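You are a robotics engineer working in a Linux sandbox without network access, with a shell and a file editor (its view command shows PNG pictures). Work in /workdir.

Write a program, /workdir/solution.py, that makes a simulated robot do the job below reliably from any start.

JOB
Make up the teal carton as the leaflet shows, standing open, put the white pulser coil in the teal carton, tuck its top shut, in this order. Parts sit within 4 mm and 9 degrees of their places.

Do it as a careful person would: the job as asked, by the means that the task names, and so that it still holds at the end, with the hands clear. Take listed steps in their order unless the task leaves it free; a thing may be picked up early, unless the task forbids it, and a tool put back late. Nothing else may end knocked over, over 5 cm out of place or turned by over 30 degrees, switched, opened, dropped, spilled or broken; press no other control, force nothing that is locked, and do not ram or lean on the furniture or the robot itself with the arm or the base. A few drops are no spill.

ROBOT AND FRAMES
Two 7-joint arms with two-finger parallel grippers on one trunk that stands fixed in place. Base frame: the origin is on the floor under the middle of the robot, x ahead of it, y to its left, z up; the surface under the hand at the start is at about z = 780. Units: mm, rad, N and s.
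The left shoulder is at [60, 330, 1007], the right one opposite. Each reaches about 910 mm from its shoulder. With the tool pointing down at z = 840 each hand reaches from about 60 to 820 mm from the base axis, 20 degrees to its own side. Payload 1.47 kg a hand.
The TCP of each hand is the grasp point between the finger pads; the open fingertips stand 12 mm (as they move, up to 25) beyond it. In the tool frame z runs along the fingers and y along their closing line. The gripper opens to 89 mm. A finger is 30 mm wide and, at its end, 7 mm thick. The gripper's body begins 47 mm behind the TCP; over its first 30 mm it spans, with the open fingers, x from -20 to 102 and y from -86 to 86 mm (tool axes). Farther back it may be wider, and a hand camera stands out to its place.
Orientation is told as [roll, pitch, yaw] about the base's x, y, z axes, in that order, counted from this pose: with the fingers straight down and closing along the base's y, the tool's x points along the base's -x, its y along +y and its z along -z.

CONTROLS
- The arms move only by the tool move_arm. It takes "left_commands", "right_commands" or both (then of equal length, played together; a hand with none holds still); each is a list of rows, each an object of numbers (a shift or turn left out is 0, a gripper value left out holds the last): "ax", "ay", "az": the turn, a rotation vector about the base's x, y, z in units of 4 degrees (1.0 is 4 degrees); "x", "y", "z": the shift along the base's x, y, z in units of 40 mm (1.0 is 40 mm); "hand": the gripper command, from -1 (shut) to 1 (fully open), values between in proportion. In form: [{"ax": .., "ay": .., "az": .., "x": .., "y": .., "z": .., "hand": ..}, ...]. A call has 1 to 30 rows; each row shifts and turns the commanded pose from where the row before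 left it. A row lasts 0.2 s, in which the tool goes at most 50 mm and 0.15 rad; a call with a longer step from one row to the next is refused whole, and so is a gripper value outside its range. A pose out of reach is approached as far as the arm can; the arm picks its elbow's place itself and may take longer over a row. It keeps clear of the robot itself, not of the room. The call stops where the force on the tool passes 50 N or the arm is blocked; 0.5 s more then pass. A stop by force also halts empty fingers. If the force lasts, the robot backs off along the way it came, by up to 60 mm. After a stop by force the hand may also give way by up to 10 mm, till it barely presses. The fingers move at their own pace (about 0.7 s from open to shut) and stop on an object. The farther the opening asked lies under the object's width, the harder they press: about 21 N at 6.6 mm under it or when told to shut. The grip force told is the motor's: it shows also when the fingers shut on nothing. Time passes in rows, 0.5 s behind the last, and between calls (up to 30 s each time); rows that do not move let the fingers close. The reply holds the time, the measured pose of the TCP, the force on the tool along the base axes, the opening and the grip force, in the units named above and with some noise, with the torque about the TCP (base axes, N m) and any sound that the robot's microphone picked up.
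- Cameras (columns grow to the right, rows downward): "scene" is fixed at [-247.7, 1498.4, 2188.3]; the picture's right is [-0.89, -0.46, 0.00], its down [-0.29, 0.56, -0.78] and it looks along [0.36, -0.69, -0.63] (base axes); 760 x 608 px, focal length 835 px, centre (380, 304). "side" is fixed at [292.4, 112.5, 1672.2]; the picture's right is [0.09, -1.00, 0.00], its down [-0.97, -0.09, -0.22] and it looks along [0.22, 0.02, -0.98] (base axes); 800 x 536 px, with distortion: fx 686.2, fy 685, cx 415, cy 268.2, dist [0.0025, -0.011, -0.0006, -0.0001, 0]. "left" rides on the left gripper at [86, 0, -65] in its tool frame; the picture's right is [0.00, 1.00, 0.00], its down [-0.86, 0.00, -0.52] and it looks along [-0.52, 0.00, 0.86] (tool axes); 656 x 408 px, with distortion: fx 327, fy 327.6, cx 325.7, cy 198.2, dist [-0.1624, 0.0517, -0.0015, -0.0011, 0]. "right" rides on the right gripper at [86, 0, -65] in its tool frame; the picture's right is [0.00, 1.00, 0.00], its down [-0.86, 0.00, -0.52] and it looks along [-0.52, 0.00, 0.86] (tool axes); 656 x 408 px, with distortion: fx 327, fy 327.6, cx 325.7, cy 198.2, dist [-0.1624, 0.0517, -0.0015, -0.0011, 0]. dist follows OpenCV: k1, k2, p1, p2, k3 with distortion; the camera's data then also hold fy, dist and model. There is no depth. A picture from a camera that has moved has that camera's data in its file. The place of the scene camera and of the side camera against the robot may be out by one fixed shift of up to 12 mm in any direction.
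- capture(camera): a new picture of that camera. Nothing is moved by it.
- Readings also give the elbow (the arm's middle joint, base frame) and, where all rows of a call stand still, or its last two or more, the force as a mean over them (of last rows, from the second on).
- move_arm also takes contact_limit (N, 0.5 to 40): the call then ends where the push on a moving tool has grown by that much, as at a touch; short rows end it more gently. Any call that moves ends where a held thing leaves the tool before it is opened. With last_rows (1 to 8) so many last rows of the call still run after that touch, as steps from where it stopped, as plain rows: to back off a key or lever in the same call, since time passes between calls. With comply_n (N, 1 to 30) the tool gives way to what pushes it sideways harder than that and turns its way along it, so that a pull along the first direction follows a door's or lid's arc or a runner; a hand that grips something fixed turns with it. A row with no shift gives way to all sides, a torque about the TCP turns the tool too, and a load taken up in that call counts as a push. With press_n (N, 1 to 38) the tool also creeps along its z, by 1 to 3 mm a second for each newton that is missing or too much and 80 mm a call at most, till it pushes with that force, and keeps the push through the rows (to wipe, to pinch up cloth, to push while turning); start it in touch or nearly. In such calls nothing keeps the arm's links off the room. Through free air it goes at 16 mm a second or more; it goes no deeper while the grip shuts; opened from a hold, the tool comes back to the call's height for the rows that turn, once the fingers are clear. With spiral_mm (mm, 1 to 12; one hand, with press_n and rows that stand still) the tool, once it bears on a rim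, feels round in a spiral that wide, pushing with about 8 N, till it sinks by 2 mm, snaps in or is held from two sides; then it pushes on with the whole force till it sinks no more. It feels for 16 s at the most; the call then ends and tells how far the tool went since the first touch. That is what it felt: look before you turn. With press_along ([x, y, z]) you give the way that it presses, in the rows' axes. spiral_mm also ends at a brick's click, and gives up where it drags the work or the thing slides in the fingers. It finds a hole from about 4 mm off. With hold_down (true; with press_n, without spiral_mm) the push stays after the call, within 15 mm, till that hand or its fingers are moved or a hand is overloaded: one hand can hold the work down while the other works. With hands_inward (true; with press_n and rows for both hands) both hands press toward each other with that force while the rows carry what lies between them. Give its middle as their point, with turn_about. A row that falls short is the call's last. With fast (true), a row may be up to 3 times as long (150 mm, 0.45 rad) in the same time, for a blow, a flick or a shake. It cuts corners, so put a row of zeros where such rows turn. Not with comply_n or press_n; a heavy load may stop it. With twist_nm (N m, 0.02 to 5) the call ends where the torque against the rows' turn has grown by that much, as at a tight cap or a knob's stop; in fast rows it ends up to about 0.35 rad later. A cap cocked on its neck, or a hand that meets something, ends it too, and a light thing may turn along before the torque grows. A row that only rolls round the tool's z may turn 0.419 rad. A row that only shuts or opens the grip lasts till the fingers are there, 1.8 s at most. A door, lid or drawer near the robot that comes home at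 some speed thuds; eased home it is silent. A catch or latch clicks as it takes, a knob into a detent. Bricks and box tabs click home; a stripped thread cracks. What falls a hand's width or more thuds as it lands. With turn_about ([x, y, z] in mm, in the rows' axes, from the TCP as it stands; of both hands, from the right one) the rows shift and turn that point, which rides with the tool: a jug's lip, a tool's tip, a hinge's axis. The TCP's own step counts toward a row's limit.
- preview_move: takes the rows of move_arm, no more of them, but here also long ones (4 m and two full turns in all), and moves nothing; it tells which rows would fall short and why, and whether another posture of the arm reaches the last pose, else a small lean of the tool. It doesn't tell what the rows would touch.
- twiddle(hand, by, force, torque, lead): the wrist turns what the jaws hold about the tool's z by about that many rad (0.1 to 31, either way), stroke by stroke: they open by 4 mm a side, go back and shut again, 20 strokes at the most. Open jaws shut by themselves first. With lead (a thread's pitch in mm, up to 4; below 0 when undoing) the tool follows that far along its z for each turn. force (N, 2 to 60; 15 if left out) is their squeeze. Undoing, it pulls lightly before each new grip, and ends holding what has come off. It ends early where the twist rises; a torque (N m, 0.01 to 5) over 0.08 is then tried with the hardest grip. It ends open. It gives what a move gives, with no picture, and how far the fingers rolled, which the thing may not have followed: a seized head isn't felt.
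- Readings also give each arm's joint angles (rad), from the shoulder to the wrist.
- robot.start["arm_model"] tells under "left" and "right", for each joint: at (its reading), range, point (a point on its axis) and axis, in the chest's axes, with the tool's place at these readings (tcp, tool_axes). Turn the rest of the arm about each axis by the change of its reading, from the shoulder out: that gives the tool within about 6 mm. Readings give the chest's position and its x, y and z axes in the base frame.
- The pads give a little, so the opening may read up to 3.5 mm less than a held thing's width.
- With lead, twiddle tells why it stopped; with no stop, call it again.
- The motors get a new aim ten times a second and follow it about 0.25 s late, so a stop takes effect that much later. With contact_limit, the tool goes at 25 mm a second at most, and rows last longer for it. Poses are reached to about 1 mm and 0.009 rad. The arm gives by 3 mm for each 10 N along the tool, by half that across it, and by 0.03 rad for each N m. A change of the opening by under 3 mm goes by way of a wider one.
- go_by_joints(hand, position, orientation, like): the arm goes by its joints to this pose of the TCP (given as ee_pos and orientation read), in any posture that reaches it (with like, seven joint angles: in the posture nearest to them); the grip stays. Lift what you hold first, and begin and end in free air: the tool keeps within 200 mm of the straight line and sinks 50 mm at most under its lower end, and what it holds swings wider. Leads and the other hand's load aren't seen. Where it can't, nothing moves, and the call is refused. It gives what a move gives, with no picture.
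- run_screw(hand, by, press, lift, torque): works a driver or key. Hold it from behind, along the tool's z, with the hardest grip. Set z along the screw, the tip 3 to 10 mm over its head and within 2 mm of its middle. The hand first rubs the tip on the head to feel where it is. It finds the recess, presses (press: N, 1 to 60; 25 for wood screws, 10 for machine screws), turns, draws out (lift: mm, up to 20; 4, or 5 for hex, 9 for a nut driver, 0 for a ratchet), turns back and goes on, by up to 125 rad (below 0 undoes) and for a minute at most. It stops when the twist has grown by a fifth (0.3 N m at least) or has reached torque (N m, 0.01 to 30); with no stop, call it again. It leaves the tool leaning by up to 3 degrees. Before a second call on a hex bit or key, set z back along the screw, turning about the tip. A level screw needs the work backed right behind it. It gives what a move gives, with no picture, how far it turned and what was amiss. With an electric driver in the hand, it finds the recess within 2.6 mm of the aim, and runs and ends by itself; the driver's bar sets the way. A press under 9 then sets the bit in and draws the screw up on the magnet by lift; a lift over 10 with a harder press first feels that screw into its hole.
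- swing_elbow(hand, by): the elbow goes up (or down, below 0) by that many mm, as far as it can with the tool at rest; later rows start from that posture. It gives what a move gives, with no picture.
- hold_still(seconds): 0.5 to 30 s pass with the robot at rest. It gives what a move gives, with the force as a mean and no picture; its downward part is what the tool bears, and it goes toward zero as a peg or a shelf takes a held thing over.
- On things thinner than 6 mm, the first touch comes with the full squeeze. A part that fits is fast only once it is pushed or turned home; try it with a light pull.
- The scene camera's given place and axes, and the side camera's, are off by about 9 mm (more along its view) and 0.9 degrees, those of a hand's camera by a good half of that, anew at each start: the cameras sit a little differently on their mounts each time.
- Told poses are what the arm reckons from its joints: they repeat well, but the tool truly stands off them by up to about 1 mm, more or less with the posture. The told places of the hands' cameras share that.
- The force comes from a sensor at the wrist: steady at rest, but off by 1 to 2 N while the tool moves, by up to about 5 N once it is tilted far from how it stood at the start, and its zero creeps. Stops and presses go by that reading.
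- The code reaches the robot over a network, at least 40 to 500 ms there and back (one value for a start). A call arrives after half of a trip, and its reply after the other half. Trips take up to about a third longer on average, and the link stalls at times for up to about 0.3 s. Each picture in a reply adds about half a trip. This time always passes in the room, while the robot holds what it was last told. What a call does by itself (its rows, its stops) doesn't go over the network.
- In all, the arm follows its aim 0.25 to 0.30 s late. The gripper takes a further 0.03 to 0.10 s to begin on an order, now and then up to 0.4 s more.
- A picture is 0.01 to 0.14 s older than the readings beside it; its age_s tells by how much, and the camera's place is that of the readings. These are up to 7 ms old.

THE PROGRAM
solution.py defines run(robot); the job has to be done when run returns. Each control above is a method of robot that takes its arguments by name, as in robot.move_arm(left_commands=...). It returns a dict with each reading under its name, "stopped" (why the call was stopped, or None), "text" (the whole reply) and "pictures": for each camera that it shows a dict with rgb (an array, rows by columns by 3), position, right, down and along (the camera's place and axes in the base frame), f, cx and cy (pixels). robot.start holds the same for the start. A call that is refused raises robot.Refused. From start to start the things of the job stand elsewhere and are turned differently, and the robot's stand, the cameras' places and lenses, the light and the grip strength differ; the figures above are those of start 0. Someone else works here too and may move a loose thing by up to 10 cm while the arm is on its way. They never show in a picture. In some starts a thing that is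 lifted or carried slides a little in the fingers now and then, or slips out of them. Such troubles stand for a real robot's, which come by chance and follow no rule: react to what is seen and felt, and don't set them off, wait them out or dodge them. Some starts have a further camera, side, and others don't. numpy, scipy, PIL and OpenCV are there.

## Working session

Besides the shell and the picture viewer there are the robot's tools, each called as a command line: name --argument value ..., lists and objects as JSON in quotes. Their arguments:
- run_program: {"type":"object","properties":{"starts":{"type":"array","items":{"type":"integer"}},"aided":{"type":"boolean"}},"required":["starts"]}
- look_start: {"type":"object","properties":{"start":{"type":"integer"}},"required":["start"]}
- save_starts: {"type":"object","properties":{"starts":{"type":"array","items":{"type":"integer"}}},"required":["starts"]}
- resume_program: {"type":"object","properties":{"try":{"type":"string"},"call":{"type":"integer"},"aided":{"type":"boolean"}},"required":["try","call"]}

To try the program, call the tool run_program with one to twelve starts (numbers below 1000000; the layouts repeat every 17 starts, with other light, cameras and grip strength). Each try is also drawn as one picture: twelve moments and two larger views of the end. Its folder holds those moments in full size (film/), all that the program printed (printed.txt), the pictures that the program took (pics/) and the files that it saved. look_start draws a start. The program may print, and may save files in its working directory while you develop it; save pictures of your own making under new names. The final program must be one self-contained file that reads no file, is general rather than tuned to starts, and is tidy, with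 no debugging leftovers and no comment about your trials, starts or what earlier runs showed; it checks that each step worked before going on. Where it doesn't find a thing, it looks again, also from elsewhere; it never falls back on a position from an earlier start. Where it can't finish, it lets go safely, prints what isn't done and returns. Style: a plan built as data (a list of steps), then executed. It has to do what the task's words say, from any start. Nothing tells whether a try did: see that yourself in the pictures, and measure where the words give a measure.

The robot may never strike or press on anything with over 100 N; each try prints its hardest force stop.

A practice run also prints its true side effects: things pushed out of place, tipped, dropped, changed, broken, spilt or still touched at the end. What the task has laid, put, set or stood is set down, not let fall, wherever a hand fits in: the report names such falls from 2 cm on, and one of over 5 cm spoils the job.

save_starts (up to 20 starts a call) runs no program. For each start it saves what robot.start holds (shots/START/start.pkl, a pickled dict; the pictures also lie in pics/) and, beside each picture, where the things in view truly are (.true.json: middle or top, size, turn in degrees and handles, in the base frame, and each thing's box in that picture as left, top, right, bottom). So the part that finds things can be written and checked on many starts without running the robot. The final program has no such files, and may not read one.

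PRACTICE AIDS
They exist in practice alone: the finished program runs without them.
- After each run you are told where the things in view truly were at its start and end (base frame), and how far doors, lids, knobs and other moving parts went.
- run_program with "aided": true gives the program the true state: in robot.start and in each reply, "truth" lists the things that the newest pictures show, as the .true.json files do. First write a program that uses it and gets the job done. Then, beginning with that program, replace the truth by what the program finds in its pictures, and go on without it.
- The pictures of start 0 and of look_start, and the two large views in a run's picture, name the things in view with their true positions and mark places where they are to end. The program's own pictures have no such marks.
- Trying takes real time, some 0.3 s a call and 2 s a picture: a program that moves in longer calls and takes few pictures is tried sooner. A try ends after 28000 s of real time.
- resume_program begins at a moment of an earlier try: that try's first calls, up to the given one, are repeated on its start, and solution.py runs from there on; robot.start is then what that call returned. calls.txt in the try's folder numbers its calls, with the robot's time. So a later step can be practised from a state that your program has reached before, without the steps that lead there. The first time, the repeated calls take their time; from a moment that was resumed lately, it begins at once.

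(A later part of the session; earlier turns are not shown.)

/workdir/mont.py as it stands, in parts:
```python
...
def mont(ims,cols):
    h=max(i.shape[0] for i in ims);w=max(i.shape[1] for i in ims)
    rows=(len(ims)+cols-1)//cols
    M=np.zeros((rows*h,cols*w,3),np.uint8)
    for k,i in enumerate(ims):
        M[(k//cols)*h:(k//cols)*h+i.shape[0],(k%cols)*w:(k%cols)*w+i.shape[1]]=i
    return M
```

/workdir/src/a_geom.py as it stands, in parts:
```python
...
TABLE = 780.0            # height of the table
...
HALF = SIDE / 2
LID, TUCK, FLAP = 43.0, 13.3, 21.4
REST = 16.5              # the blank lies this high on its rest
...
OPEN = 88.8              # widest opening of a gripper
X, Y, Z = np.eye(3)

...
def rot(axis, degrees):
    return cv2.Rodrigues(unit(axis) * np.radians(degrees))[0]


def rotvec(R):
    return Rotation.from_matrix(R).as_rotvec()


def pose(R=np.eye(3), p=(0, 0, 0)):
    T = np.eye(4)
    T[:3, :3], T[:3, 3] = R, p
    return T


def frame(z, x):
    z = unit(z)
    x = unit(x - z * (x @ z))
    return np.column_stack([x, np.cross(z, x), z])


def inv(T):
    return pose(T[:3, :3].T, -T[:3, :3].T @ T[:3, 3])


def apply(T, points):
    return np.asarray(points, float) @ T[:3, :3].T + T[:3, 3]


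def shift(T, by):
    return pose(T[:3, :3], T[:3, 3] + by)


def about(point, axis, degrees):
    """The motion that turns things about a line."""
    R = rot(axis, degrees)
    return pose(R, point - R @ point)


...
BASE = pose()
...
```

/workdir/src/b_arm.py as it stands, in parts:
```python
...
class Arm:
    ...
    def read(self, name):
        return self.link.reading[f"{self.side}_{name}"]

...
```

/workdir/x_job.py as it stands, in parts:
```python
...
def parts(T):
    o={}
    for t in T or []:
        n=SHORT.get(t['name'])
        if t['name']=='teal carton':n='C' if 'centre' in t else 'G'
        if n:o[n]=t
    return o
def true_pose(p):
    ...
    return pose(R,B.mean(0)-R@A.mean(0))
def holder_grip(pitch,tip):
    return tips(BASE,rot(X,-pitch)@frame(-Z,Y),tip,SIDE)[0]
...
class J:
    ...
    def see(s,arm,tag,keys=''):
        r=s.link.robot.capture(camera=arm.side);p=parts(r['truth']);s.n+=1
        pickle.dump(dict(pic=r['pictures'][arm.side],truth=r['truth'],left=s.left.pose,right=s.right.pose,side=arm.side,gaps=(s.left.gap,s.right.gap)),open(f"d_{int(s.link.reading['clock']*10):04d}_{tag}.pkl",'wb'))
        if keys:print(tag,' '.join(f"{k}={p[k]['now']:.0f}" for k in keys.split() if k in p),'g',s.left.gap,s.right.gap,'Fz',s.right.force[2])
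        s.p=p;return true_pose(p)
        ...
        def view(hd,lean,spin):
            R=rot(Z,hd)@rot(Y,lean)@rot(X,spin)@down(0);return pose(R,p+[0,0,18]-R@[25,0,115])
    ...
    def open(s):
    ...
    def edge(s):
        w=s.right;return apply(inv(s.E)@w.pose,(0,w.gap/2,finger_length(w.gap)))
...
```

View /workdir/v/a.png

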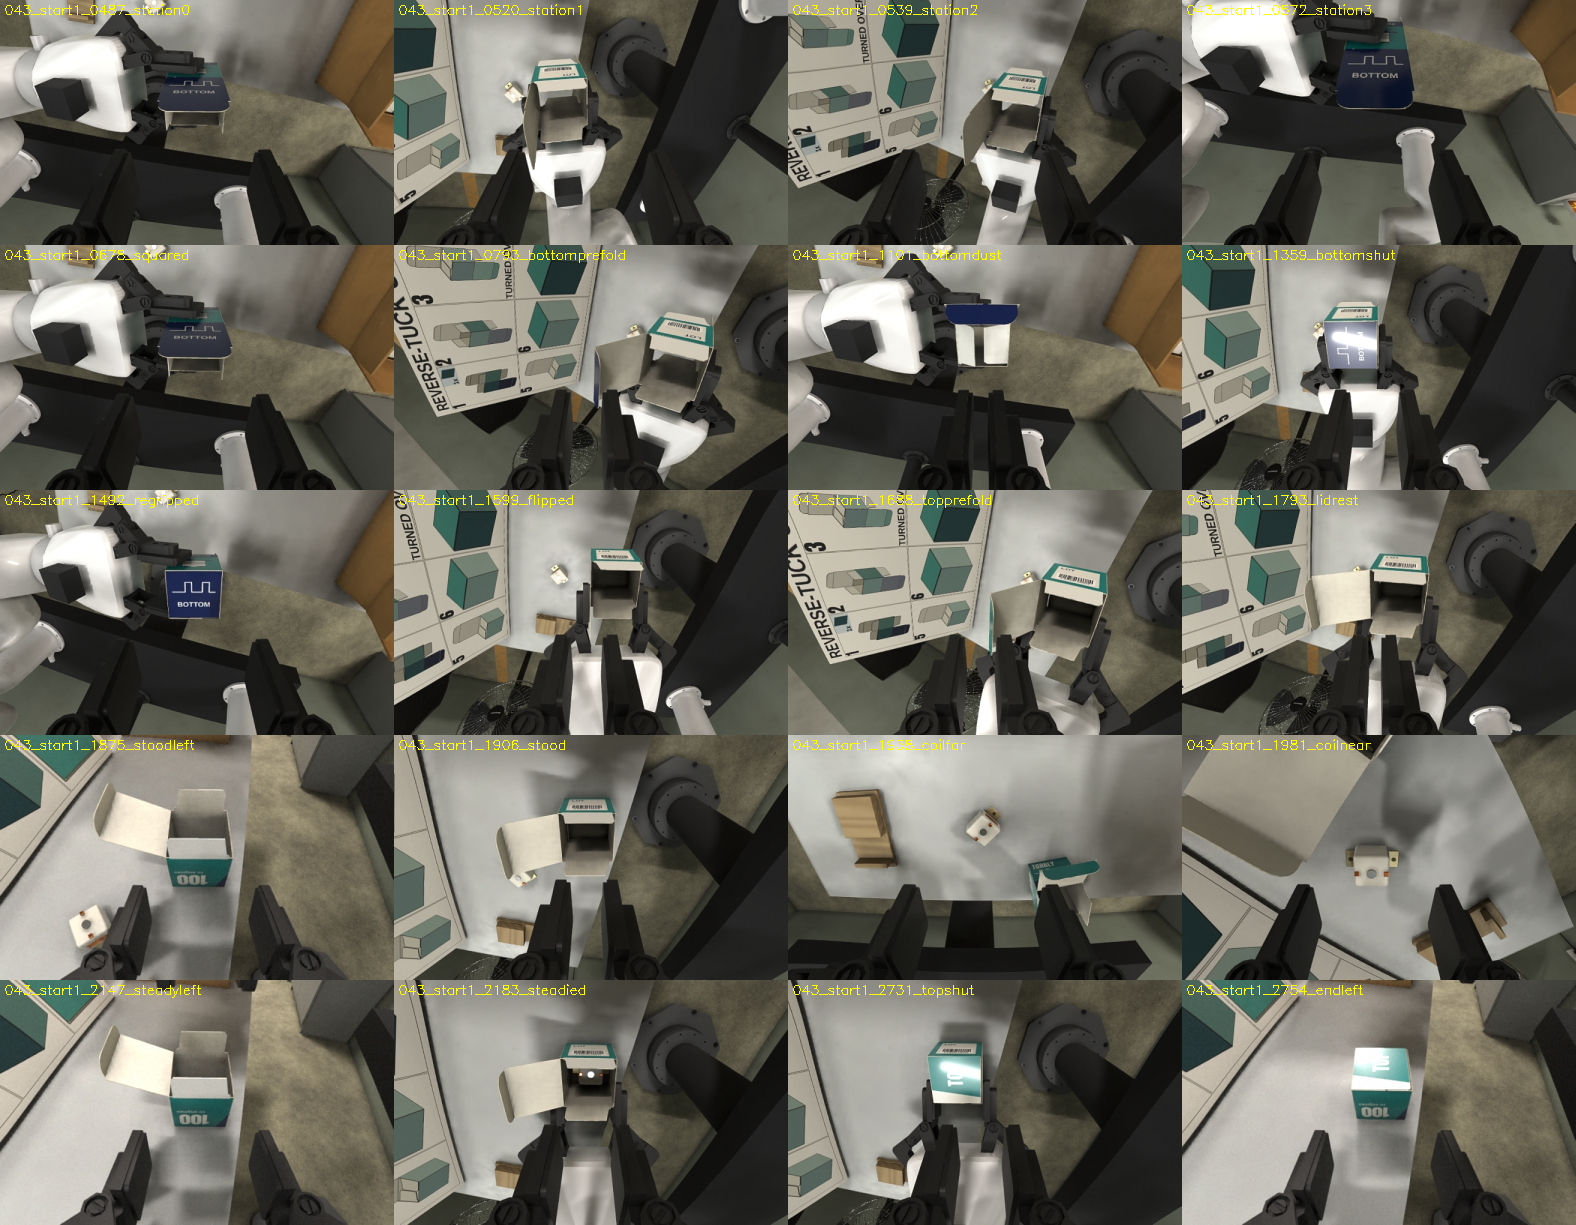

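```bash
cd /workdir && ls shots/3 shots/3/pics && cat mont.py && cat > t7.py <<'E'
from mont import *
ims=[]
for n in range(17):
    d=pickle.load(open(f'shots/{n}/start.pkl','rb'))
    p=d['pictures']['left'];rgb=np.array(p['rgb'])
    tr=json.load(open(glob.glob(f'shots/{n}/pics/*left.true.json')[0]))
    if n==0:print(p.keys(),type(tr),[ (t['name'],t.keys()) for t in (tr if isinstance(tr,list) else tr['things'])][:2])
    tr=tr if isinstance(tr,list) else tr['things']
    b=[t for t in tr if t['name']=='teal carton']
    if not b:print(n,'none');continue
    k=[k for k in b[0] if 'box' in k][0];x0,y0,x1,y1=b[0][k];cx,cy=int((x0+x1)/2),int((y0+y1)/2)
    im=cv2.copyMakeBorder(rgb,120,120,120,120,0)[cy+40:cy+200,cx:cx+240].copy()
    f=im.astype(np.float32);ink=(f[...,2]-f[...,0])/(f.max(2)+25)
    g=np.clip(128+ink*250,0,255).astype(np.uint8)
    cv2.putText(im,str(n),(2,12),0,.5,(255,255,0),1)
    ims.append(np.vstack([im,np.dstack([g]*3)]))
Image.fromarray(mont(ims,6)).save('v/a.png')
E
sed -i '1i import json,glob' t7.py; python3 t7.py
```

```text
shots/3:
pics
start.pkl

shots/3/pics:
000_left.json
000_left.png
000_left.true.json
000_right.json
000_right.png
000_right.true.json
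000_scene.json
000_scene.png
000_scene.true.json
000_side.json
000_side.png
000_side.true.json
import sys,pickle,numpy as np,cv2
from PIL import Image
def mont(ims,cols):
    h=max(i.shape[0] for i in ims);w=max(i.shape[1] for i in ims)
    rows=(len(ims)+cols-1)//cols
    M=np.zeros((rows*h,cols*w,3),np.uint8)
    for k,i in enumerate(ims):
        M[(k//cols)*h:(k//cols)*h+i.shape[0],(k%cols)*w:(k%cols)*w+i.shape[1]]=i
    return M
dict_keys(['position', 'right', 'down', 'along', 'f', 'cx', 'cy', 'fy', 'dist', 'model', 'age_s', 'rgb']) <class 'dict'> [('white pulser coil', dict_keys(['name', 'centre', 'size', 'yaw', 'tilt', 'foot_top_z', 'box'])), ('teal carton', dict_keys(['name', 'top', 'size', 'yaw']))]Traceback (most recent call last):
  File "/workdir/t7.py", line 12, in <module>
    k=[k for k in b[0] if 'box' in k][0];x0,y0,x1,y1=b[0][k];cx,cy=int((x0+x1)/2),int((y0+y1)/2)
      ~~~~~~~~~~~~~~~~~~~~~~~~~~~~~~~^^^
IndexError: list index out of range
```

View /workdir/v/a.png

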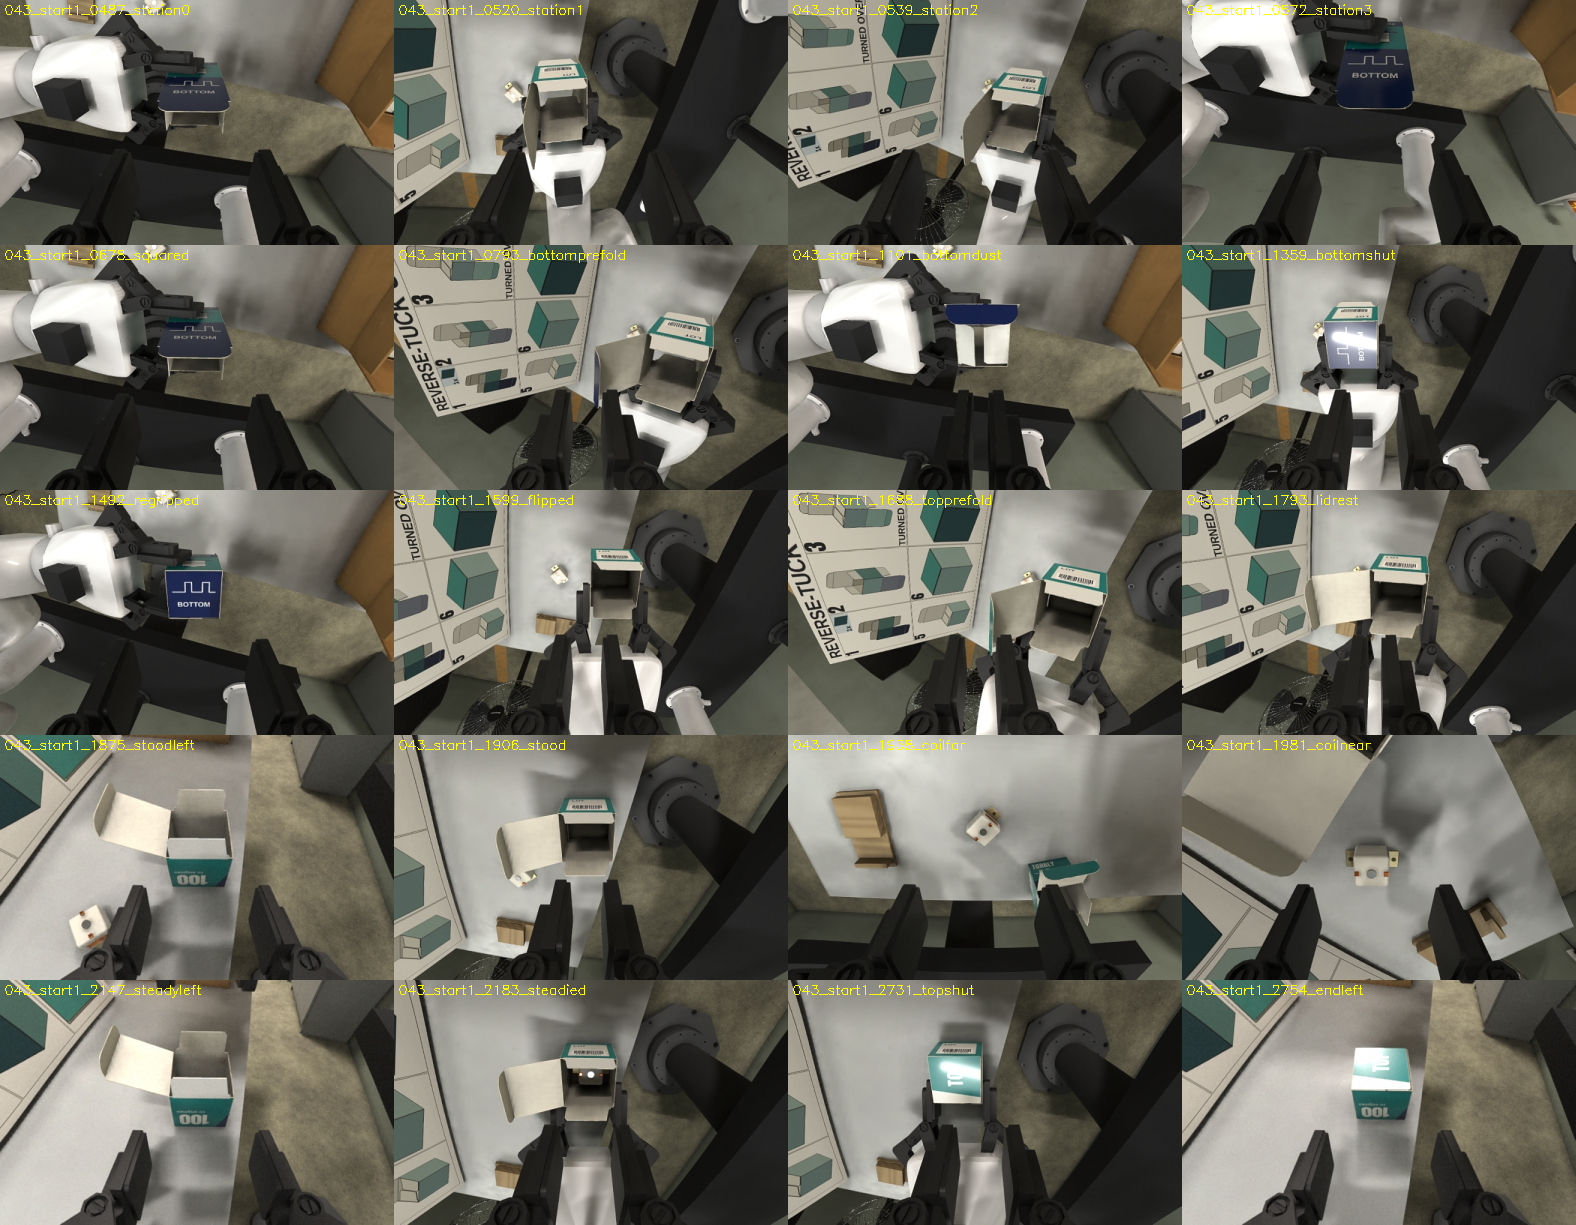

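```bash
cd /workdir && cat > src/c_see.py <<'E'


# ---------------------------------------------------------------- pictures

class View:
    """A hand camera's picture, freed of distortion, with the camera's place."""

    def __init__(self, picture, mount):
        self.mount = mount
        axes = np.column_stack([picture[name] for name in ("right", "down", "along")])
        self.told = pose(Rotation.from_matrix(axes).as_matrix(), picture["position"])
        lens = np.array([[picture["f"], 0, picture["cx"]],
                         [0, picture.get("fy", picture["f"]), picture["cy"]], [0, 0, 1]])
        raw = np.asarray(picture["rgb"], np.float32)
        border = 40
        self.lens = lens + np.outer((border, border, 0), Z)
        self.size = (raw.shape[1] + 2 * border, raw.shape[0] + 2 * border)
        maps = cv2.initUndistortRectifyMap(lens, np.array(picture.get("dist", [0.0] * 5), float),
                                           None, self.lens, self.size, cv2.CV_32FC1)
        self.rgb = cv2.remap(raw, *maps, cv2.INTER_LINEAR)

    def camera(self, mount=None):
        mount = self.mount if mount is None else mount
        return self.told @ nudge(mount)

    def project(self, points, mount=None):
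        rays = apply(inv(self.camera(mount)), points) @ self.lens.T
        return rays[..., :2] / np.maximum(rays[..., 2:], 1)

    def sample(self, image, pixels):
        pixels = np.float32(pixels)
        return cv2.remap(image, pixels[..., 0], pixels[..., 1], cv2.INTER_LINEAR)

    def flatten(self, image, F, reach, scale):
        """The image as seen square on the plane z = 0 of the frame F, scale pixels to the mm."""
        steps = np.arange(-round(reach * scale), round(reach * scale) + 1) / scale
        x, y = np.meshgrid(steps, steps)
        return self.sample(image, self.project(apply(F, np.dstack([x, y, 0 * x]))))
E
python3 - <<'E'
import re
s=open('/workdir/src/a_geom.py').read()
s=s.replace('''def about(point''','''def nudge(change):
    """The motion given by a shift and a rotation vector in degrees."""
    return pose(cv2.Rodrigues(np.radians(change[3:6]))[0], change[:3])


def about(point''')
open('/workdir/src/a_geom.py','w').write(s)
E
cat > vt.py <<'E'
# offline vision helpers
import json,glob,os,sys,time
from mont import *
for f in ('a_geom','b_arm','c_see'):exec(compile(open(f'/workdir/src/{f}.py').read(),f,'exec'))
np.set_printoptions(precision=1,suppress=True,linewidth=150)
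src=open('/workdir/x_job.py').read();exec(src[src.index('SHORT='):src.index('def holder_grip')])
def shot(n,cam):
    d=pickle.load(open(f'shots/{n}/start.pkl','rb'));tr=[]
    for c in ('left','right','scene'):tr+=json.load(open(f'shots/{n}/pics/000_{c}.true.json'))['things']
    return View(d['pictures'][cam],np.zeros(6)),tr
def saved(run,tag):
    o=[]
    for f in sorted(glob.glob(f'runs/{run}*/d_*_{tag}.pkl')):
        d=pickle.load(open(f,'rb'));d['name']=f[5:].replace('/d_',' ').replace('_start',':')[:-4];o.append(d)
    return o
def trueW(tr):
    g=parts(tr)['G'];R=rot(Z,g['yaw']+180);p=np.array(g['top'])+R@[-22,20.55,0];p[2]=TABLE;return pose(R,p)
def u8(im): 
    im=np.clip(im,0,255).astype(np.uint8);return np.ascontiguousarray(np.dstack([im]*3) if im.ndim==2 else im)
def label(im,t): cv2.putText(im,str(t),(2,12),0,.45,(255,255,0),1);return im
def show(ims,cols): Image.fromarray(mont(ims,cols)).save('v/a.png')
E
cat > t7.py <<'E'
from vt import *
ims=[]
for n in range(17):
    v,tr=shot(n,'left');W=shift(trueW(tr),[0,0,20])
    f=v.flatten(v.rgb,W,85,1.5)[:,45:-45]
    ink=(f[...,2]-f[...,0])/(f.max(2)+25)
    ims.append(np.vstack([label(u8(f),n),u8(128+ink*250)]))
show(ims,9)
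E
python3 t7.py
```

```text
(no output)
```

View /workdir/v/a.png

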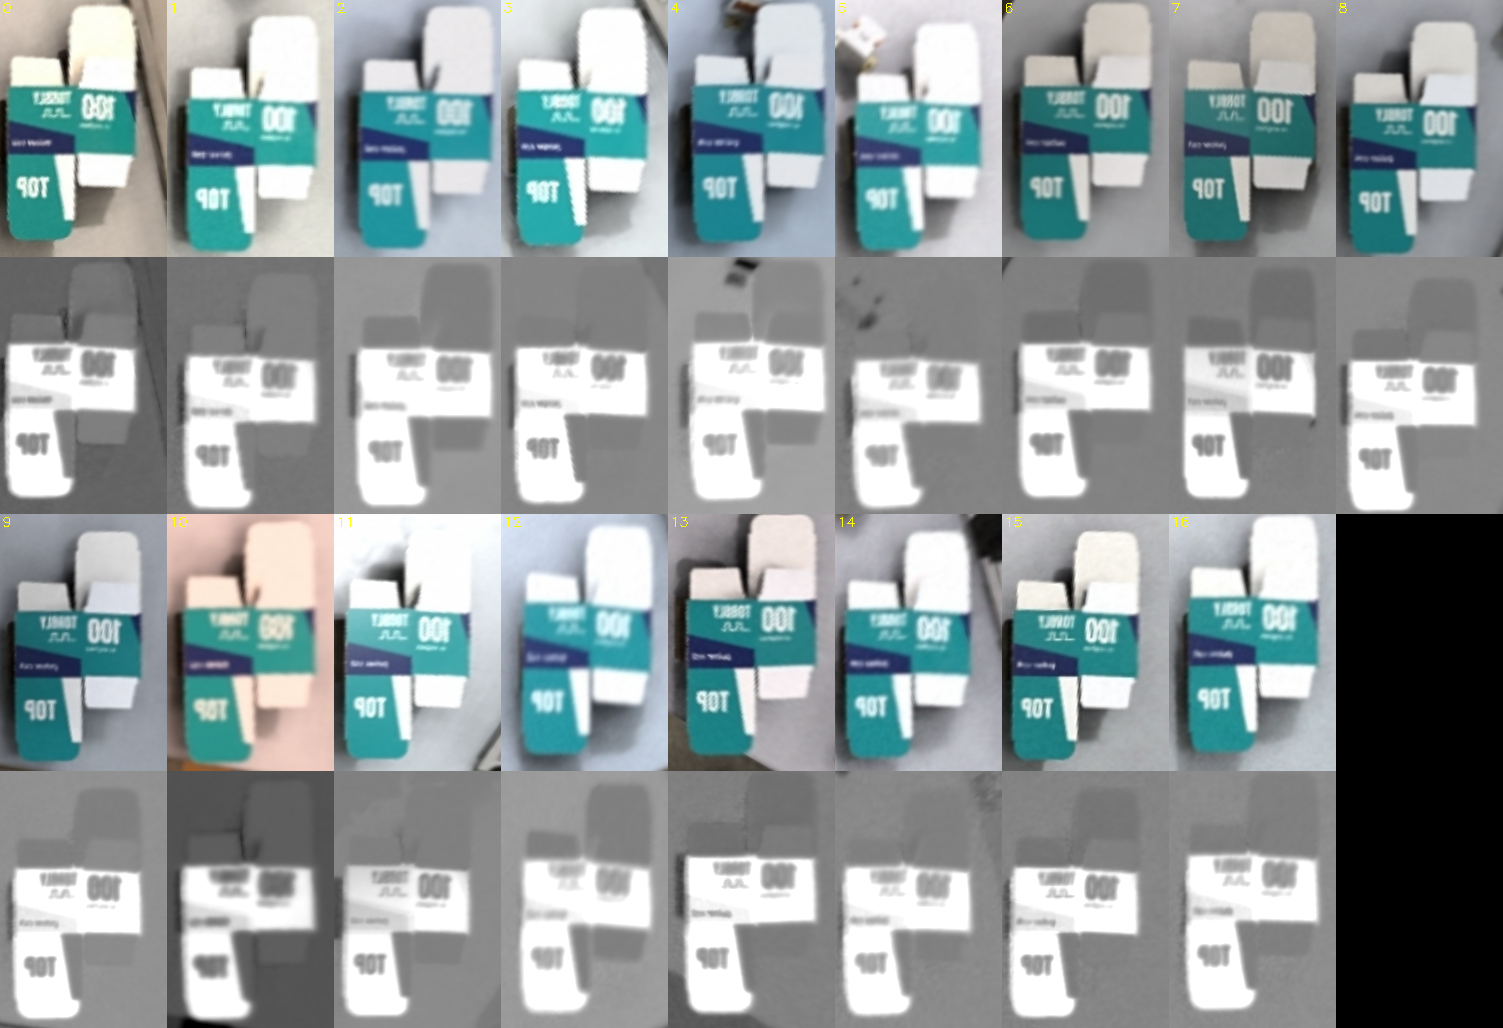

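```bash
cd /workdir
cat > src/c_see.py <<'E'


# ---------------------------------------------------------------- pictures

class View:
    """A hand camera's picture, freed of distortion and colour cast, with the camera's place."""

    def __init__(self, picture, mount):
        self.mount = mount             # shared by all views of one camera
        axes = np.column_stack([picture[name] for name in ("right", "down", "along")])
        self.told = pose(Rotation.from_matrix(axes).as_matrix(), picture["position"])
        lens = np.array([[picture["f"], 0, picture["cx"]],
                         [0, picture.get("fy", picture["f"]), picture["cy"]], [0, 0, 1]])
        raw = np.asarray(picture["rgb"], np.float32)
        pale = raw[(raw.min(2) > np.maximum(0.6 * raw.max(2), 60)) & (raw.max(2) < 250)]
        if len(pale) > 1000:
            raw = raw / np.median(pale / pale.mean(1, keepdims=True), 0)
        border = 40
        self.lens = lens + np.outer((border, border, 0), Z)
        self.size = (raw.shape[1] + 2 * border, raw.shape[0] + 2 * border)
        maps = cv2.initUndistortRectifyMap(lens, np.array(picture.get("dist", [0.0] * 5), float),
                                           None, self.lens, self.size, cv2.CV_32FC1)
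        self.rgb = cv2.remap(raw, *maps, cv2.INTER_LINEAR, borderMode=cv2.BORDER_REPLICATE)
        self.valid = cv2.remap(np.ones(raw.shape[:2], np.float32), *maps, cv2.INTER_NEAREST)
        self.blue = cv2.GaussianBlur(self.rgb[..., 2] - self.rgb[..., 0], (0, 0), 0.8)
        self.tint = self.blue / (cv2.GaussianBlur(self.rgb.max(2), (0, 0), 0.8) + 25)
        self.ink = np.clip((self.tint - 0.1) / 0.2, 0, 1) * self.valid

    @property
    def camera(self):
        return self.told @ nudge(self.mount)

    def project(self, points):
        rays = apply(inv(self.camera), points) @ self.lens.T
        return rays[..., :2] / np.maximum(rays[..., 2:], 1)

    def on_level(self, pixel, height):
        """The point at that height which a pixel shows."""
        ray = self.camera[:3, :3] @ np.linalg.solve(self.lens, np.r_[pixel, 1])
        return self.camera[:3, 3] + ray * (height - self.camera[2, 3]) / min(ray[2], -1e-3)

    def flatten(self, image, F, reach, scale):
        """The image as seen square on the plane z = 0 of the frame F, scale pixels to the mm."""
        steps = np.arange(-round(reach * scale), round(reach * scale) + 1) / scale
        x, y = np.meshgrid(steps, steps)
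        return sample(image, self.project(apply(F, np.dstack([x, y, 0 * x]))))


def sample(image, pixels):
    pixels = np.float32(pixels)
    return cv2.remap(image, pixels[..., 0], pixels[..., 1], cv2.INTER_LINEAR)


# ---------------------------------------------------------------- the carton in pictures

@dataclass(frozen=True)
class Carton:
    """Where the carton is and how it is folded; an end is the angles of lid, tuck and dust flaps."""
    K: np.ndarray
    corner: float = 90
    top: tuple = (0, 0, 0)
    bottom: tuple = (0, 0, 0)

    def changed(self, by):
        """The carton shifted, turned, sheared and with its two lids swung by these nine values."""
        return Carton(self.K @ nudge(by), self.corner + by[6],
                      (self.top[0] + by[7], *self.top[1:]), (self.bottom[0] + by[8], *self.bottom[1:]))

    def panels(self):
        """Corners of all panels, anticlockwise from outside, and which of them are printed."""
        corners, printed = [], []

        def add(F, outline, ink):
            corners.append(apply(F, [(x, y, CARD) for x, y in outline]))
            printed.append(ink)

        def strip(start, end, root, tip):
            return [(root[0], start), (root[1], start), (tip[1], end), (tip[0], end)]

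        slant = rot(Y, self.corner) @ Z
        front = pose(frame(X, -Z), HALF * slant)
        side = pose(frame(np.cross(slant, Y), slant), HALF * Z)
        half_turn, upside_down, full = pose(rot(Y, 180)), pose(rot(Z, 180)), (-HALF, HALF)
        back, label = half_turn @ front, half_turn @ side
        for wall in (front, back, side, label):
            add(wall, strip(-21.8, 21.8, full, full), True)
        for wall, turn, (lid, tuck, flap) in ((back, BASE, self.top), (front, upside_down, self.bottom)):
            F = wall @ turn @ pose(rot(X, -lid), (0, 22.5, 0))
            root, tip = (11, 17.5) if wall is back else (HALF, HALF)
            add(F, strip(0, LID, (-HALF, root), (-HALF, tip)), True)
            add(F, strip(0, LID, (root, HALF), (tip, HALF)), False)
            add(F @ pose(rot(X, -tuck), (0, LID, 0)), strip(0, TUCK, (-21.5, 21.5), (-19, 19)), True)
            for root in (side, label):
                F = root @ turn @ pose(rot(X, -flap), (0, 21.6, 0))
                add(F, strip(0, FLAP, (-21, 21), (-18, 18)), False)
        return np.array(corners), np.array(printed)


class Outline:
    """Points along the border of the print, as far as one view shows it."""

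    def __init__(self, view, carton):
        self.view = view
        corners, printed = carton.panels()
        pixels = view.project(corners)
        depth = np.linalg.norm(corners.mean(1) - view.camera[:3, 3], axis=1)
        along = np.roll(pixels, -1, 1) - pixels
        inked = printed & ((pixels[..., 0] * along[..., 1] - pixels[..., 1] * along[..., 0]).sum(1) < 0)
        owner = np.zeros(view.size[::-1], np.float32)
        for i in np.argsort(-depth):
            cv2.fillConvexPoly(owner, np.int32(pixels[i].clip(-4e3, 4e3) * 16),
                               float(i + 1 if inked[i] else 0), shift=4)
        lengths = np.linalg.norm(np.roll(corners, -1, 1) - corners, axis=2)
        spots = np.array([(i, j, t) for i in range(len(corners)) for j in range(4)
                          for t in np.arange(3.5, lengths[i, j] - 3, 2) / lengths[i, j]])
        self.panel, self.edge, self.part = spots[:, 0].astype(int), spots[:, 1].astype(int), spots[:, 2:]
        way = along[self.panel, self.edge]
        self.normal = way[:, ::-1] * (-1, 1) / (np.linalg.norm(way, axis=1, keepdims=True) + 1e-9)
        probes = self.across(self.pixels(corners), np.array([-2.5, 2.5, 4.5]))
        owners = sample(owner, probes.round())
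        keep = (owners[:, 0] == self.panel + 1) & (owners[:, 1:].max(1) == 0)
        keep &= sample(view.valid, probes).min(1) > 0.99
        for name in ("panel", "edge", "part", "normal"):
            setattr(self, name, getattr(self, name)[keep])

    def points(self, corners):
        start, end = corners[self.panel, self.edge], corners[self.panel, (self.edge + 1) % 4]
        return start + (end - start) * self.part

    def pixels(self, corners):
        return self.view.project(self.points(corners))

    def across(self, pixels, steps):
        return pixels[..., None, :] + self.normal[:, None] * steps[:, None]

    def contrast(self, pixels, width):
        """How much more ink lies just inside these places than just outside, from -1 to 1."""
        inside, outside = (sample(self.view.ink, pixels + self.normal * way) for way in (-width, width))
        return (inside - outside).mean(-1)

    def seek(self, corners, reach):
        """Where the print ends, searched that many pixels across the border; and whether it does."""
        pixels = self.pixels(corners)
        steps = np.arange(-reach - 2, reach + 2.1, 0.5)
        probes = self.across(pixels, steps)
        blue, tint = sample(self.view.blue, probes), sample(self.view.tint, probes)
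        fall = blue[:, :-4] - blue[:, 4:]
        rows = np.arange(len(pixels))
        best = 2 + np.argmax(fall[:, 2:-2] * (1 - 0.5 * (steps[4:-4] / reach) ** 2), 1)
        before, peak, after = (fall[rows, best + k] for k in (-2, 0, 2))
        offset = steps[best + 2] + 0.5 * (after - before) / np.maximum(2 * peak - before - after, 1e-3)
        found = (peak >= np.maximum(before, after)) & (peak > 4)
        found &= tint[rows, best - 2] - tint[rows, np.minimum(best + 6, len(steps) - 1)] > 0.08
        return pixels + self.normal * (offset * found)[:, None], found


def fit(views, carton, doubt, calibrate=None):
    """Bring the carton's model onto the pictures. doubt tells how far each value of
    Carton.changed may be off; calibrate is a camera's mount that is to be solved as well.
    Returns the carton and the share of its border that the pictures confirm."""
    doubt = np.r_[doubt, np.zeros(9 - len(doubt)), [3, 3, 3, 0.4, 0.4, 0.4] if calibrate is not None else []]
    free = np.flatnonzero(doubt)
    values = np.r_[np.zeros(9), calibrate if calibrate is not None else []]

    def model(trial):
        if calibrate is not None:
            calibrate[:] = trial[9:]
        return carton.changed(trial)

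    def misses(trial):
        corners = model(trial).panels()[0]
        return np.concatenate([((o.pixels(corners) - aim) * o.normal).sum(1)
                               for o, (aim, _) in zip(outlines, targets)])

    for reach in (16, 12, 8, 6, 4, 3, 2, 2):
        outlines = [o for o in (Outline(view, model(values)) for view in views) if len(o.panel)]
        if not outlines:
            return carton, 0.0
        corners = model(values).panels()[0]
        targets = [o.seek(corners, reach) for o in outlines]
        found = np.concatenate([ok for _, ok in targets])
        miss = misses(values)
        slopes = np.column_stack([(misses(values + 0.1 * np.eye(len(values))[i]) - miss) / 0.1 for i in free])
        step = np.zeros(len(free))
        for _ in range(5):
            weight = found / (1 + ((miss + slopes @ step) / (reach / 3)) ** 2) / 4
            prior = doubt[free] ** -2.0
            step = -np.linalg.solve(slopes.T * weight @ slopes + np.diag(prior),
                                    slopes.T * weight @ miss + prior * values[free])
        values[free] += step
    return model(values), float(np.mean(found & (abs(miss + slopes @ step) < 1.5)))
E
sed -i 's/^LID, TUCK, FLAP = 43.0, 13.3, 21.4/LID, TUCK, FLAP = 43.0, 13.3, 21.4\nCARD = 0.3               # half the thickness of the card/' src/a_geom.py
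cat >> vt.py <<'E'
def draw(v,c,half=110,sc=2):
    o=Outline(v,c);cs=c.panels()[0];px=o.pixels(cs);aim,ok=o.seek(cs,3) if len(px) else (px,[])
    m=v.project(c.K[:3,3]).round().astype(int);im=cv2.copyMakeBorder(u8(v.rgb),half,half,half,half,0);m=np.clip(m,0,np.array(v.size)-1)
    im=cv2.resize(im[m[1]:m[1]+2*half,m[0]:m[0]+2*half],None,fx=sc,fy=sc,interpolation=cv2.INTER_CUBIC)
    f=lambda p:tuple(int(round(x)) for x in ((p-m+half+.5)*sc-.5))
    for p,a,k in zip(px,aim,ok):cv2.circle(im,f(p),1,(255,0,0) if not k else (255,255,0),-1)
    return im
def err(K,T): D=inv(T)@K;return np.r_[D[:3,3],np.degrees(rotvec(D[:3,:3]))]
def trueC(tr):
    p=parts(tr);K=true_pose(p);g=lambda k:p[k]['now'] if k in p else 0
    return None if K is None else Carton(K,p['S']['now'] if 'S' in p else 90,(g('TL'),g('TT'),(g('TD1')+g('TD2'))/2),(g('BL'),g('BT'),(g('BD1')+g('BD2'))/2))
E
cat > t7.py <<'E'
from vt import *
ims=[]
for run in sorted(glob.glob('runs/04[0-3]*')+glob.glob('runs/03[789]*')):
    ds=saved(run[5:],'blank?')
    if not ds:continue
    m=np.zeros(6);vs=[View(d['pic'],m) for d in ds];T=trueC(ds[0]['truth']);t=time.time()
    c,q=fit(vs,T,[.5,5,5,3,1,1,1,3,0],m)
    print(run,err(c.K,T.K),round(c.corner,1),round(T.corner,1),round(c.top[0],1),T.top,m,round(q,2),round(time.time()-t,1))
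    if run[5:8]=='043':ims+=[draw(v,c) for v in vs]
show(ims,4)
E
python3 t7.py
```

```text
runs/037_start2 [0. 0. 0. 0. 0. 0.] 6.0 6.0 0.0 (0.0, 0.0, 0.0) [0. 0. 0. 0. 0. 0.] 0.0 0.1
runs/038_start2 [0. 0. 0. 0. 0. 0.] 6.0 6.0 0.0 (0.0, 0.0, 0.0) [0. 0. 0. 0. 0. 0.] 0.0 0.1
runs/039_start2 [0. 0. 0. 0. 0. 0.] 6.0 6.0 0.0 (0.0, 0.0, 0.0) [0. 0. 0. 0. 0. 0.] 0.0 0.1
runs/039_start9 [0. 0. 0. 0. 0. 0.] 6.0 6.0 0.0 (0.0, 0.0, 0.0) [0. 0. 0. 0. 0. 0.] 0.0 0.1
runs/041_start1 [0. 0. 0. 0. 0. 0.] 6.0 6.0 0.0 (0.0, 0.0, 0.0) [0. 0. 0. 0. 0. 0.] 0.0 0.1
runs/041_start9 [0. 0. 0. 0. 0. 0.] 6.0 6.0 0.0 (0.0, 0.0, 0.0) [0. 0. 0. 0. 0. 0.] 0.0 0.1
runs/042_start1 [0. 0. 0. 0. 0. 0.] 6.0 6.0 0.0 (0.0, 0.0, 0.0) [0. 0. 0. 0. 0. 0.] 0.0 0.1
runs/042_start9 [0. 0. 0. 0. 0. 0.] 6.0 6.0 0.0 (0.0, 0.0, 0.0) [0. 0. 0. 0. 0. 0.] 0.0 0.1
runs/043_start1 [0. 0. 0. 0. 0. 0.] 6.0 6.0 0.0 (0.0, 0.0, 0.0) [0. 0. 0. 0. 0. 0.] 0.0 0.1
runs/043_start9 [0. 0. 0. 0. 0. 0.] 6.0 6.0 0.0 (0.0, 0.0, 0.0) [0. 0. 0. 0. 0. 0.] 0.0 0.1
```

```bash
cd /workdir && cat > t8.py <<'E'
from vt import *
d=saved('043_start1','blank3')[0];v=View(d['pic'],np.zeros(6));T=trueC(d['truth']);print(T, v.camera)
cs,pr=T.panels();print(cs[:4],v.project(cs[:4]))
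E
python3 t8.py
```

```text
Carton(K=array([[  0. ,  -0. ,   1. , 525. ],
       [ -0. ,   1. ,   0. ,  76.5],
       [ -1. ,  -0. ,   0. , 799. ],
       [  0. ,   0. ,   0. ,   1. ]]), corner=6.0, top=(0.0, 0.0, 0.0), bottom=(-0.0, -0.0, 0.0)) [[  1.    0.    0.  524.8]
 [  0.   -1.   -0.3  90.4]
 [  0.    0.3  -1.  986.8]
 [  0.    0.    0.    1. ]]
[[[  2.6 -21.8  43.9]
  [  2.6 -21.8  -0.1]
  [  2.6  21.8  -0.1]
  [  2.6  21.8  43.9]]

 [[ -2.6 -21.8 -43.9]
  [ -2.6 -21.8   0.1]
  [ -2.6  21.8   0.1]
  [ -2.6  21.8 -43.9]]

 [[ -2.6 -21.8   0.2]
  [  2.  -21.8  43.9]
  [  2.   21.8  43.9]
  [ -2.6  21.8   0.2]]

 [[  2.6 -21.8  -0.2]
  [ -2.  -21.8 -43.9]
  [ -2.   21.8 -43.9]
  [  2.6  21.8  -0.2]]] [[[183.1 183.1]
  [191.  181.4]
  [188.8 166.5]
  [180.7 167.6]]

 [[196.5 179.8]
  [189.2 181.4]
  [187.  166.5]
  [194.5 165.5]]

 [[189.2 181.4]
  [182.9 183.1]
  [180.5 167.6]
  [187.  166.5]]

 [[191.  181.4]
  [196.7 179.8]
  [194.7 165.4]
  [188.8 166.5]]]
```

```bash
cd /workdir && sed -i 's/return np.array(corners), np.array(printed)/return apply(self.K, corners), np.array(printed)/' src/c_see.py && python3 t7.py
```

```text
runs/037_start2 [-0.4 -0.5  0.7 -0.3  0.1  0.6] 6.1 6.0 -0.3 (0.0, 0.0, 0.0) [-0.6 -1.9  8.6 -0.   0.1  0.1] 0.72 0.1
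runs/038_start2 [-0.5 -0.4  0.7 -0.3 -0.   0.6] 6.2 6.0 -0.3 (0.0, 0.0, 0.0) [-0.8 -1.9  8.5 -0.   0.1  0.1] 0.7 0.1
runs/039_start2 [-0.5 -0.4  0.7 -0.3 -0.   0.6] 6.2 6.0 -0.3 (0.0, 0.0, 0.0) [-0.8 -1.9  8.5 -0.   0.1  0.1] 0.7 0.1
runs/039_start9 [-0.  -0.4  0.1  0.2 -0.   0.6] 6.2 6.0 -0.2 (0.0, 0.0, 0.0) [-0.4  0.4 -2.7 -0.2  0.1  0. ] 0.73 0.1
runs/041_start1 [0.1 0.  1.1 0.1 0.1 0.6] 5.9 6.0 -0.5 (0.0, 0.0, 0.0) [-3.4 -0.7  1.3 -0.1  0.   0. ] 0.63 0.1
runs/041_start9 [-0.  -0.3  0.2  0.1  0.2  0.3] 6.3 6.0 -0.3 (0.0, 0.0, 0.0) [-0.6  0.9 -2.6 -0.1  0.1  0. ] 0.72 0.1
runs/042_start1 [-0.2  0.   1.2  0.2  0.2  0.7] 6.3 6.0 -0.1 (0.0, 0.0, 0.0) [-2.9 -0.8  1.7 -0.2 -0.2  0. ] 0.67 0.1
runs/042_start9 [ 0.1 -0.3  0.2  0.1  0.3  0.2] 6.3 6.0 -0.3 (0.0, 0.0, 0.0) [-0.6  0.9 -2.5 -0.1  0.1  0. ] 0.72 0.1
runs/043_start1 [-0.2 -0.4  0.9 -0.1  0.1  0.8] 6.3 6.0 -1.3 (0.0, 0.0, 0.0) [-2.8 -0.3  1.  -0.1 -0.1 -0. ] 0.53 0.1
runs/043_start9 [ 0.  -0.3  0.2  0.1  0.3  0.2] 6.3 6.0 -0.3 (0.0, 0.0, 0.0) [-0.7  1.  -2.6 -0.1  0.2  0. ] 0.71 0.1
```

View /workdir/v/a.png

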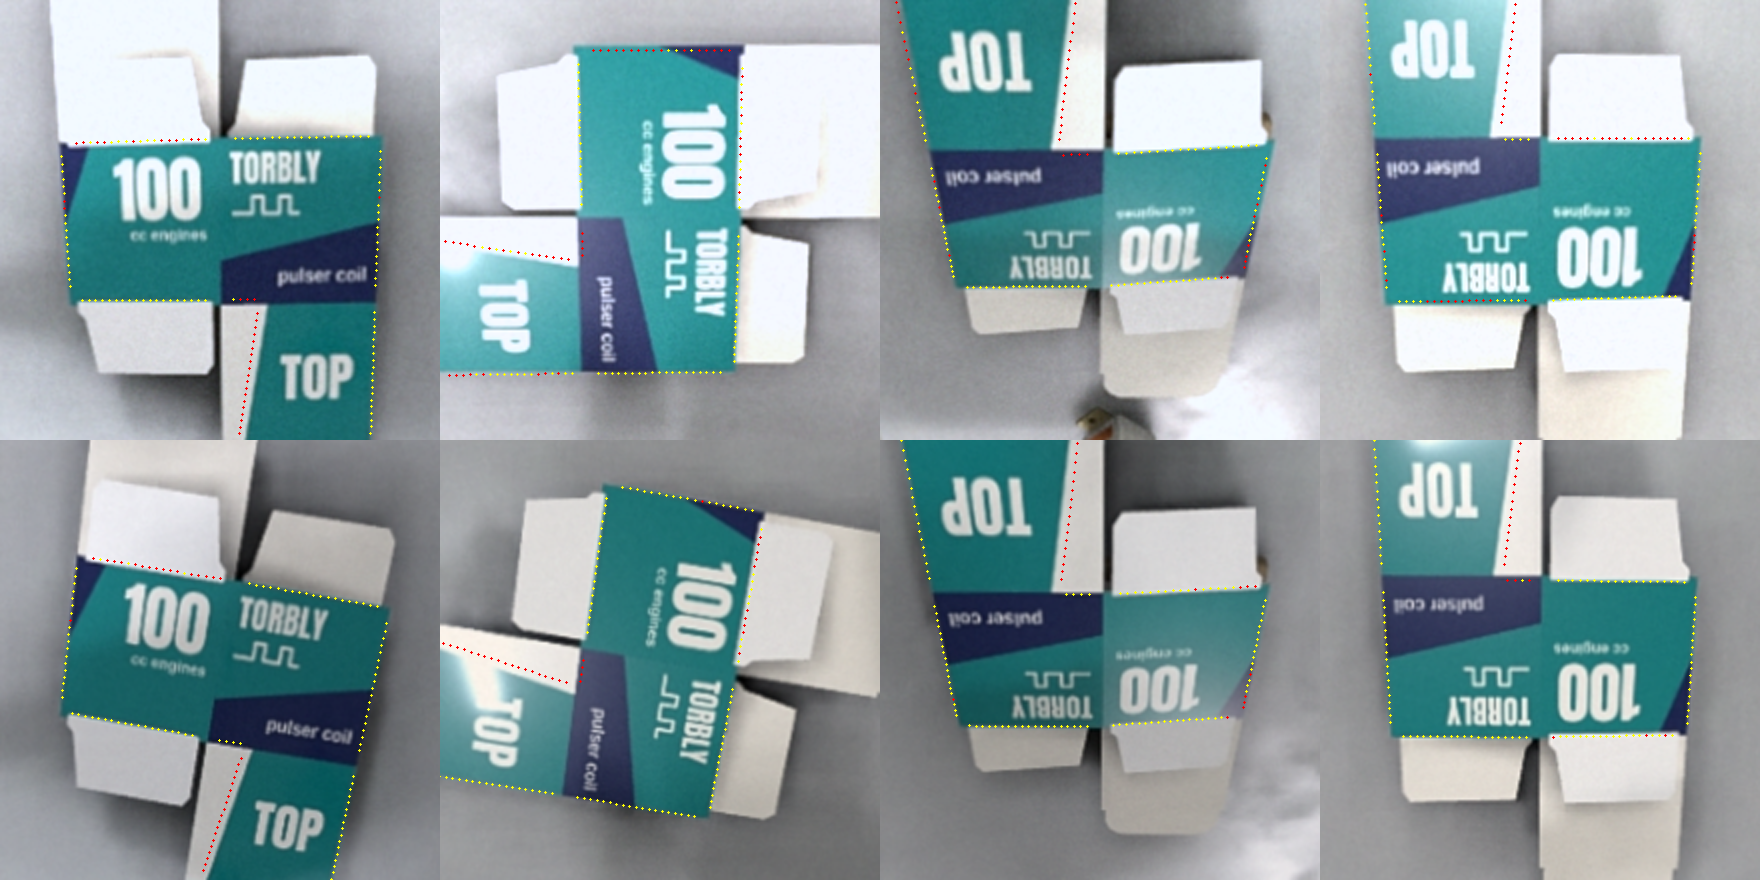

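```bash
cd /workdir && sed -i 's/\[3, 3, 3, 0.4, 0.4, 0.4\]/MOUNT_DOUBT/' src/c_see.py && sed -i 's/^X, Y, Z = np.eye(3)/MOUNT_DOUBT = (3, 3, 6, 0.4, 0.4, 0.4)   # how far a hand camera may sit off its told place\nX, Y, Z = np.eye(3)/' src/a_geom.py && cat > t8.py <<'E'
from vt import *
from collections import defaultdict
from scipy.optimize import least_squares
names='F B S1 S2 TL TLw TT TD1 TD2 BL BLw BT BD1 BD2'.split()
R=defaultdict(list);M={}
for run in ('039_start2','043_start9','043_start1','042_start1','041_start9'):
  for side,tags in(('left','blank? blankclose tube lifted held stoodleft steadyleft endleft'),('right','station? squared bottomprefold bottomshut regripped flipped topprefold lidrest stood coilput steadied topshut')):
    ds=[d for t in tags.split() for d in saved(run,t)];m=np.zeros(6)
    vc=[(View(d['pic'],m),trueC(d['truth'])) for d in ds];vc=[(v,c) for v,c in vc if c]
    for reach in(14,8,5,3,3):
        oc=[(Outline(v,c),c.panels()[0]) for v,c in vc];oc=[(o,c) for o,c in oc if len(o.panel)];tg=[o.seek(c,reach) for o,c in oc]
        def f(x):
            m[:]=x;return np.r_[np.concatenate([(((o.pixels(c)-a)*o.normal).sum(1))[k] for (o,c),(a,k) in zip(oc,tg)]),x/MOUNT_DOUBT*2]
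        m[:]=least_squares(f,m.copy(),loss='cauchy',f_scale=reach/3,diff_step=None,x_scale=MOUNT_DOUBT).x
    print(run,side,m.round(2).tolist());M[run[4:],side]=m.copy()
    for o,c in oc:
        a,k=o.seek(c,5);r=((a-o.pixels(c))*o.normal).sum(1)
        e=np.roll(c,-1,1)-c;n=np.cross(e[:,0],e[:,1]);out=np.cross(e[o.panel,o.edge],n[o.panel]);out/=np.linalg.norm(out,axis=1,keepdims=True)
        s=((o.view.project(o.points(c)+out)-o.pixels(c))*o.normal).sum(1)
        for i in np.flatnonzero(k&(s>1.2)):R[names[o.panel[i]],o.edge[i],int(o.part[i,0]>.5)].append(r[i]/s[i])
pickle.dump(M,open('mounts.pkl','wb'))
for n in names:
    print(n,' | '.join(' '.join(f'{np.median(R[n,e,h]):.2f}({len(R[n,e,h])})' if R[n,e,h] else '-' for h in(0,1)) for e in range(4))) if any(R[n,e,0] for e in range(4)) else 0
E
python3 t8.py
```

```text
039_start2 left [-1.63, -3.55, 9.8, -0.49, 0.16, 0.09]
039_start2 right [-0.88, -1.0, -0.01, -0.54, -0.05, -0.5]
043_start9 left [-0.4, -1.37, -3.1, -0.74, 0.09, -0.23]
043_start9 right [6.67, 3.35, -5.02, 0.07, -0.33, 0.04]
043_start1 left [-2.65, 2.57, -0.07, 0.77, 0.07, -0.45]
043_start1 right [0.36, 2.5, 16.9, -0.46, 0.45, 0.05]
042_start1 left [-1.52, -0.8, 2.78, -0.13, -0.37, -0.16]
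042_start1 right [-2.71, 1.6, 17.76, -0.69, 1.25, 0.42]
041_start9 left [-0.03, -1.07, -3.0, -0.65, -0.0, -0.29]
041_start9 right [8.39, 4.06, -4.78, 0.38, -0.94, 0.07]
F - - | 0.01(143) -0.11(121) | - - | - -0.98(63)
B 0.29(250) 0.32(222) | - - | 0.73(108) - | -0.21(221) -0.31(200)
S1 -0.64(274) -0.72(236) | 0.01(256) 0.12(262) | -0.20(352) -0.20(332) | 0.02(154) -0.06(141)
S2 - - | -0.27(249) -0.07(234) | - - | -0.24(267) -0.04(260)
TL -0.11(7) 0.46(14) | -0.77(87) -1.24(120) | 0.36(9) 0.50(15) | -0.08(231) -0.13(202)
TT -0.08(9) -0.25(28) | -0.06(25) -0.02(27) | 0.08(126) 0.08(125) | -0.39(26) -0.10(25)
BL 0.58(20) 0.50(18) | -0.33(155) -0.13(161) | -0.44(25) -0.29(18) | -0.03(156) -0.01(149)
BT - - | -0.28(30) -0.17(27) | -0.18(130) -0.14(129) | -0.29(26) -0.20(31)
```

```bash
cd /workdir && cat > t9.py <<'E'
from vt import *
M=pickle.load(open('mounts.pkl','rb'));run=sys.argv[1];ims=[]
for t in sys.argv[2:]:
  for d in saved(run,t):
    c=trueC(d['truth'])
    if c:ims.append(label(draw(View(d['pic'],M[run[4:],d['side']]),c,80,2),t))
show(ims,5)
E
python3 t9.py 043_start1 station? squared bottomprefold bottomshut regripped flipped stood steadied topshut tube held stoodleft
```

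```text
(no output)
```

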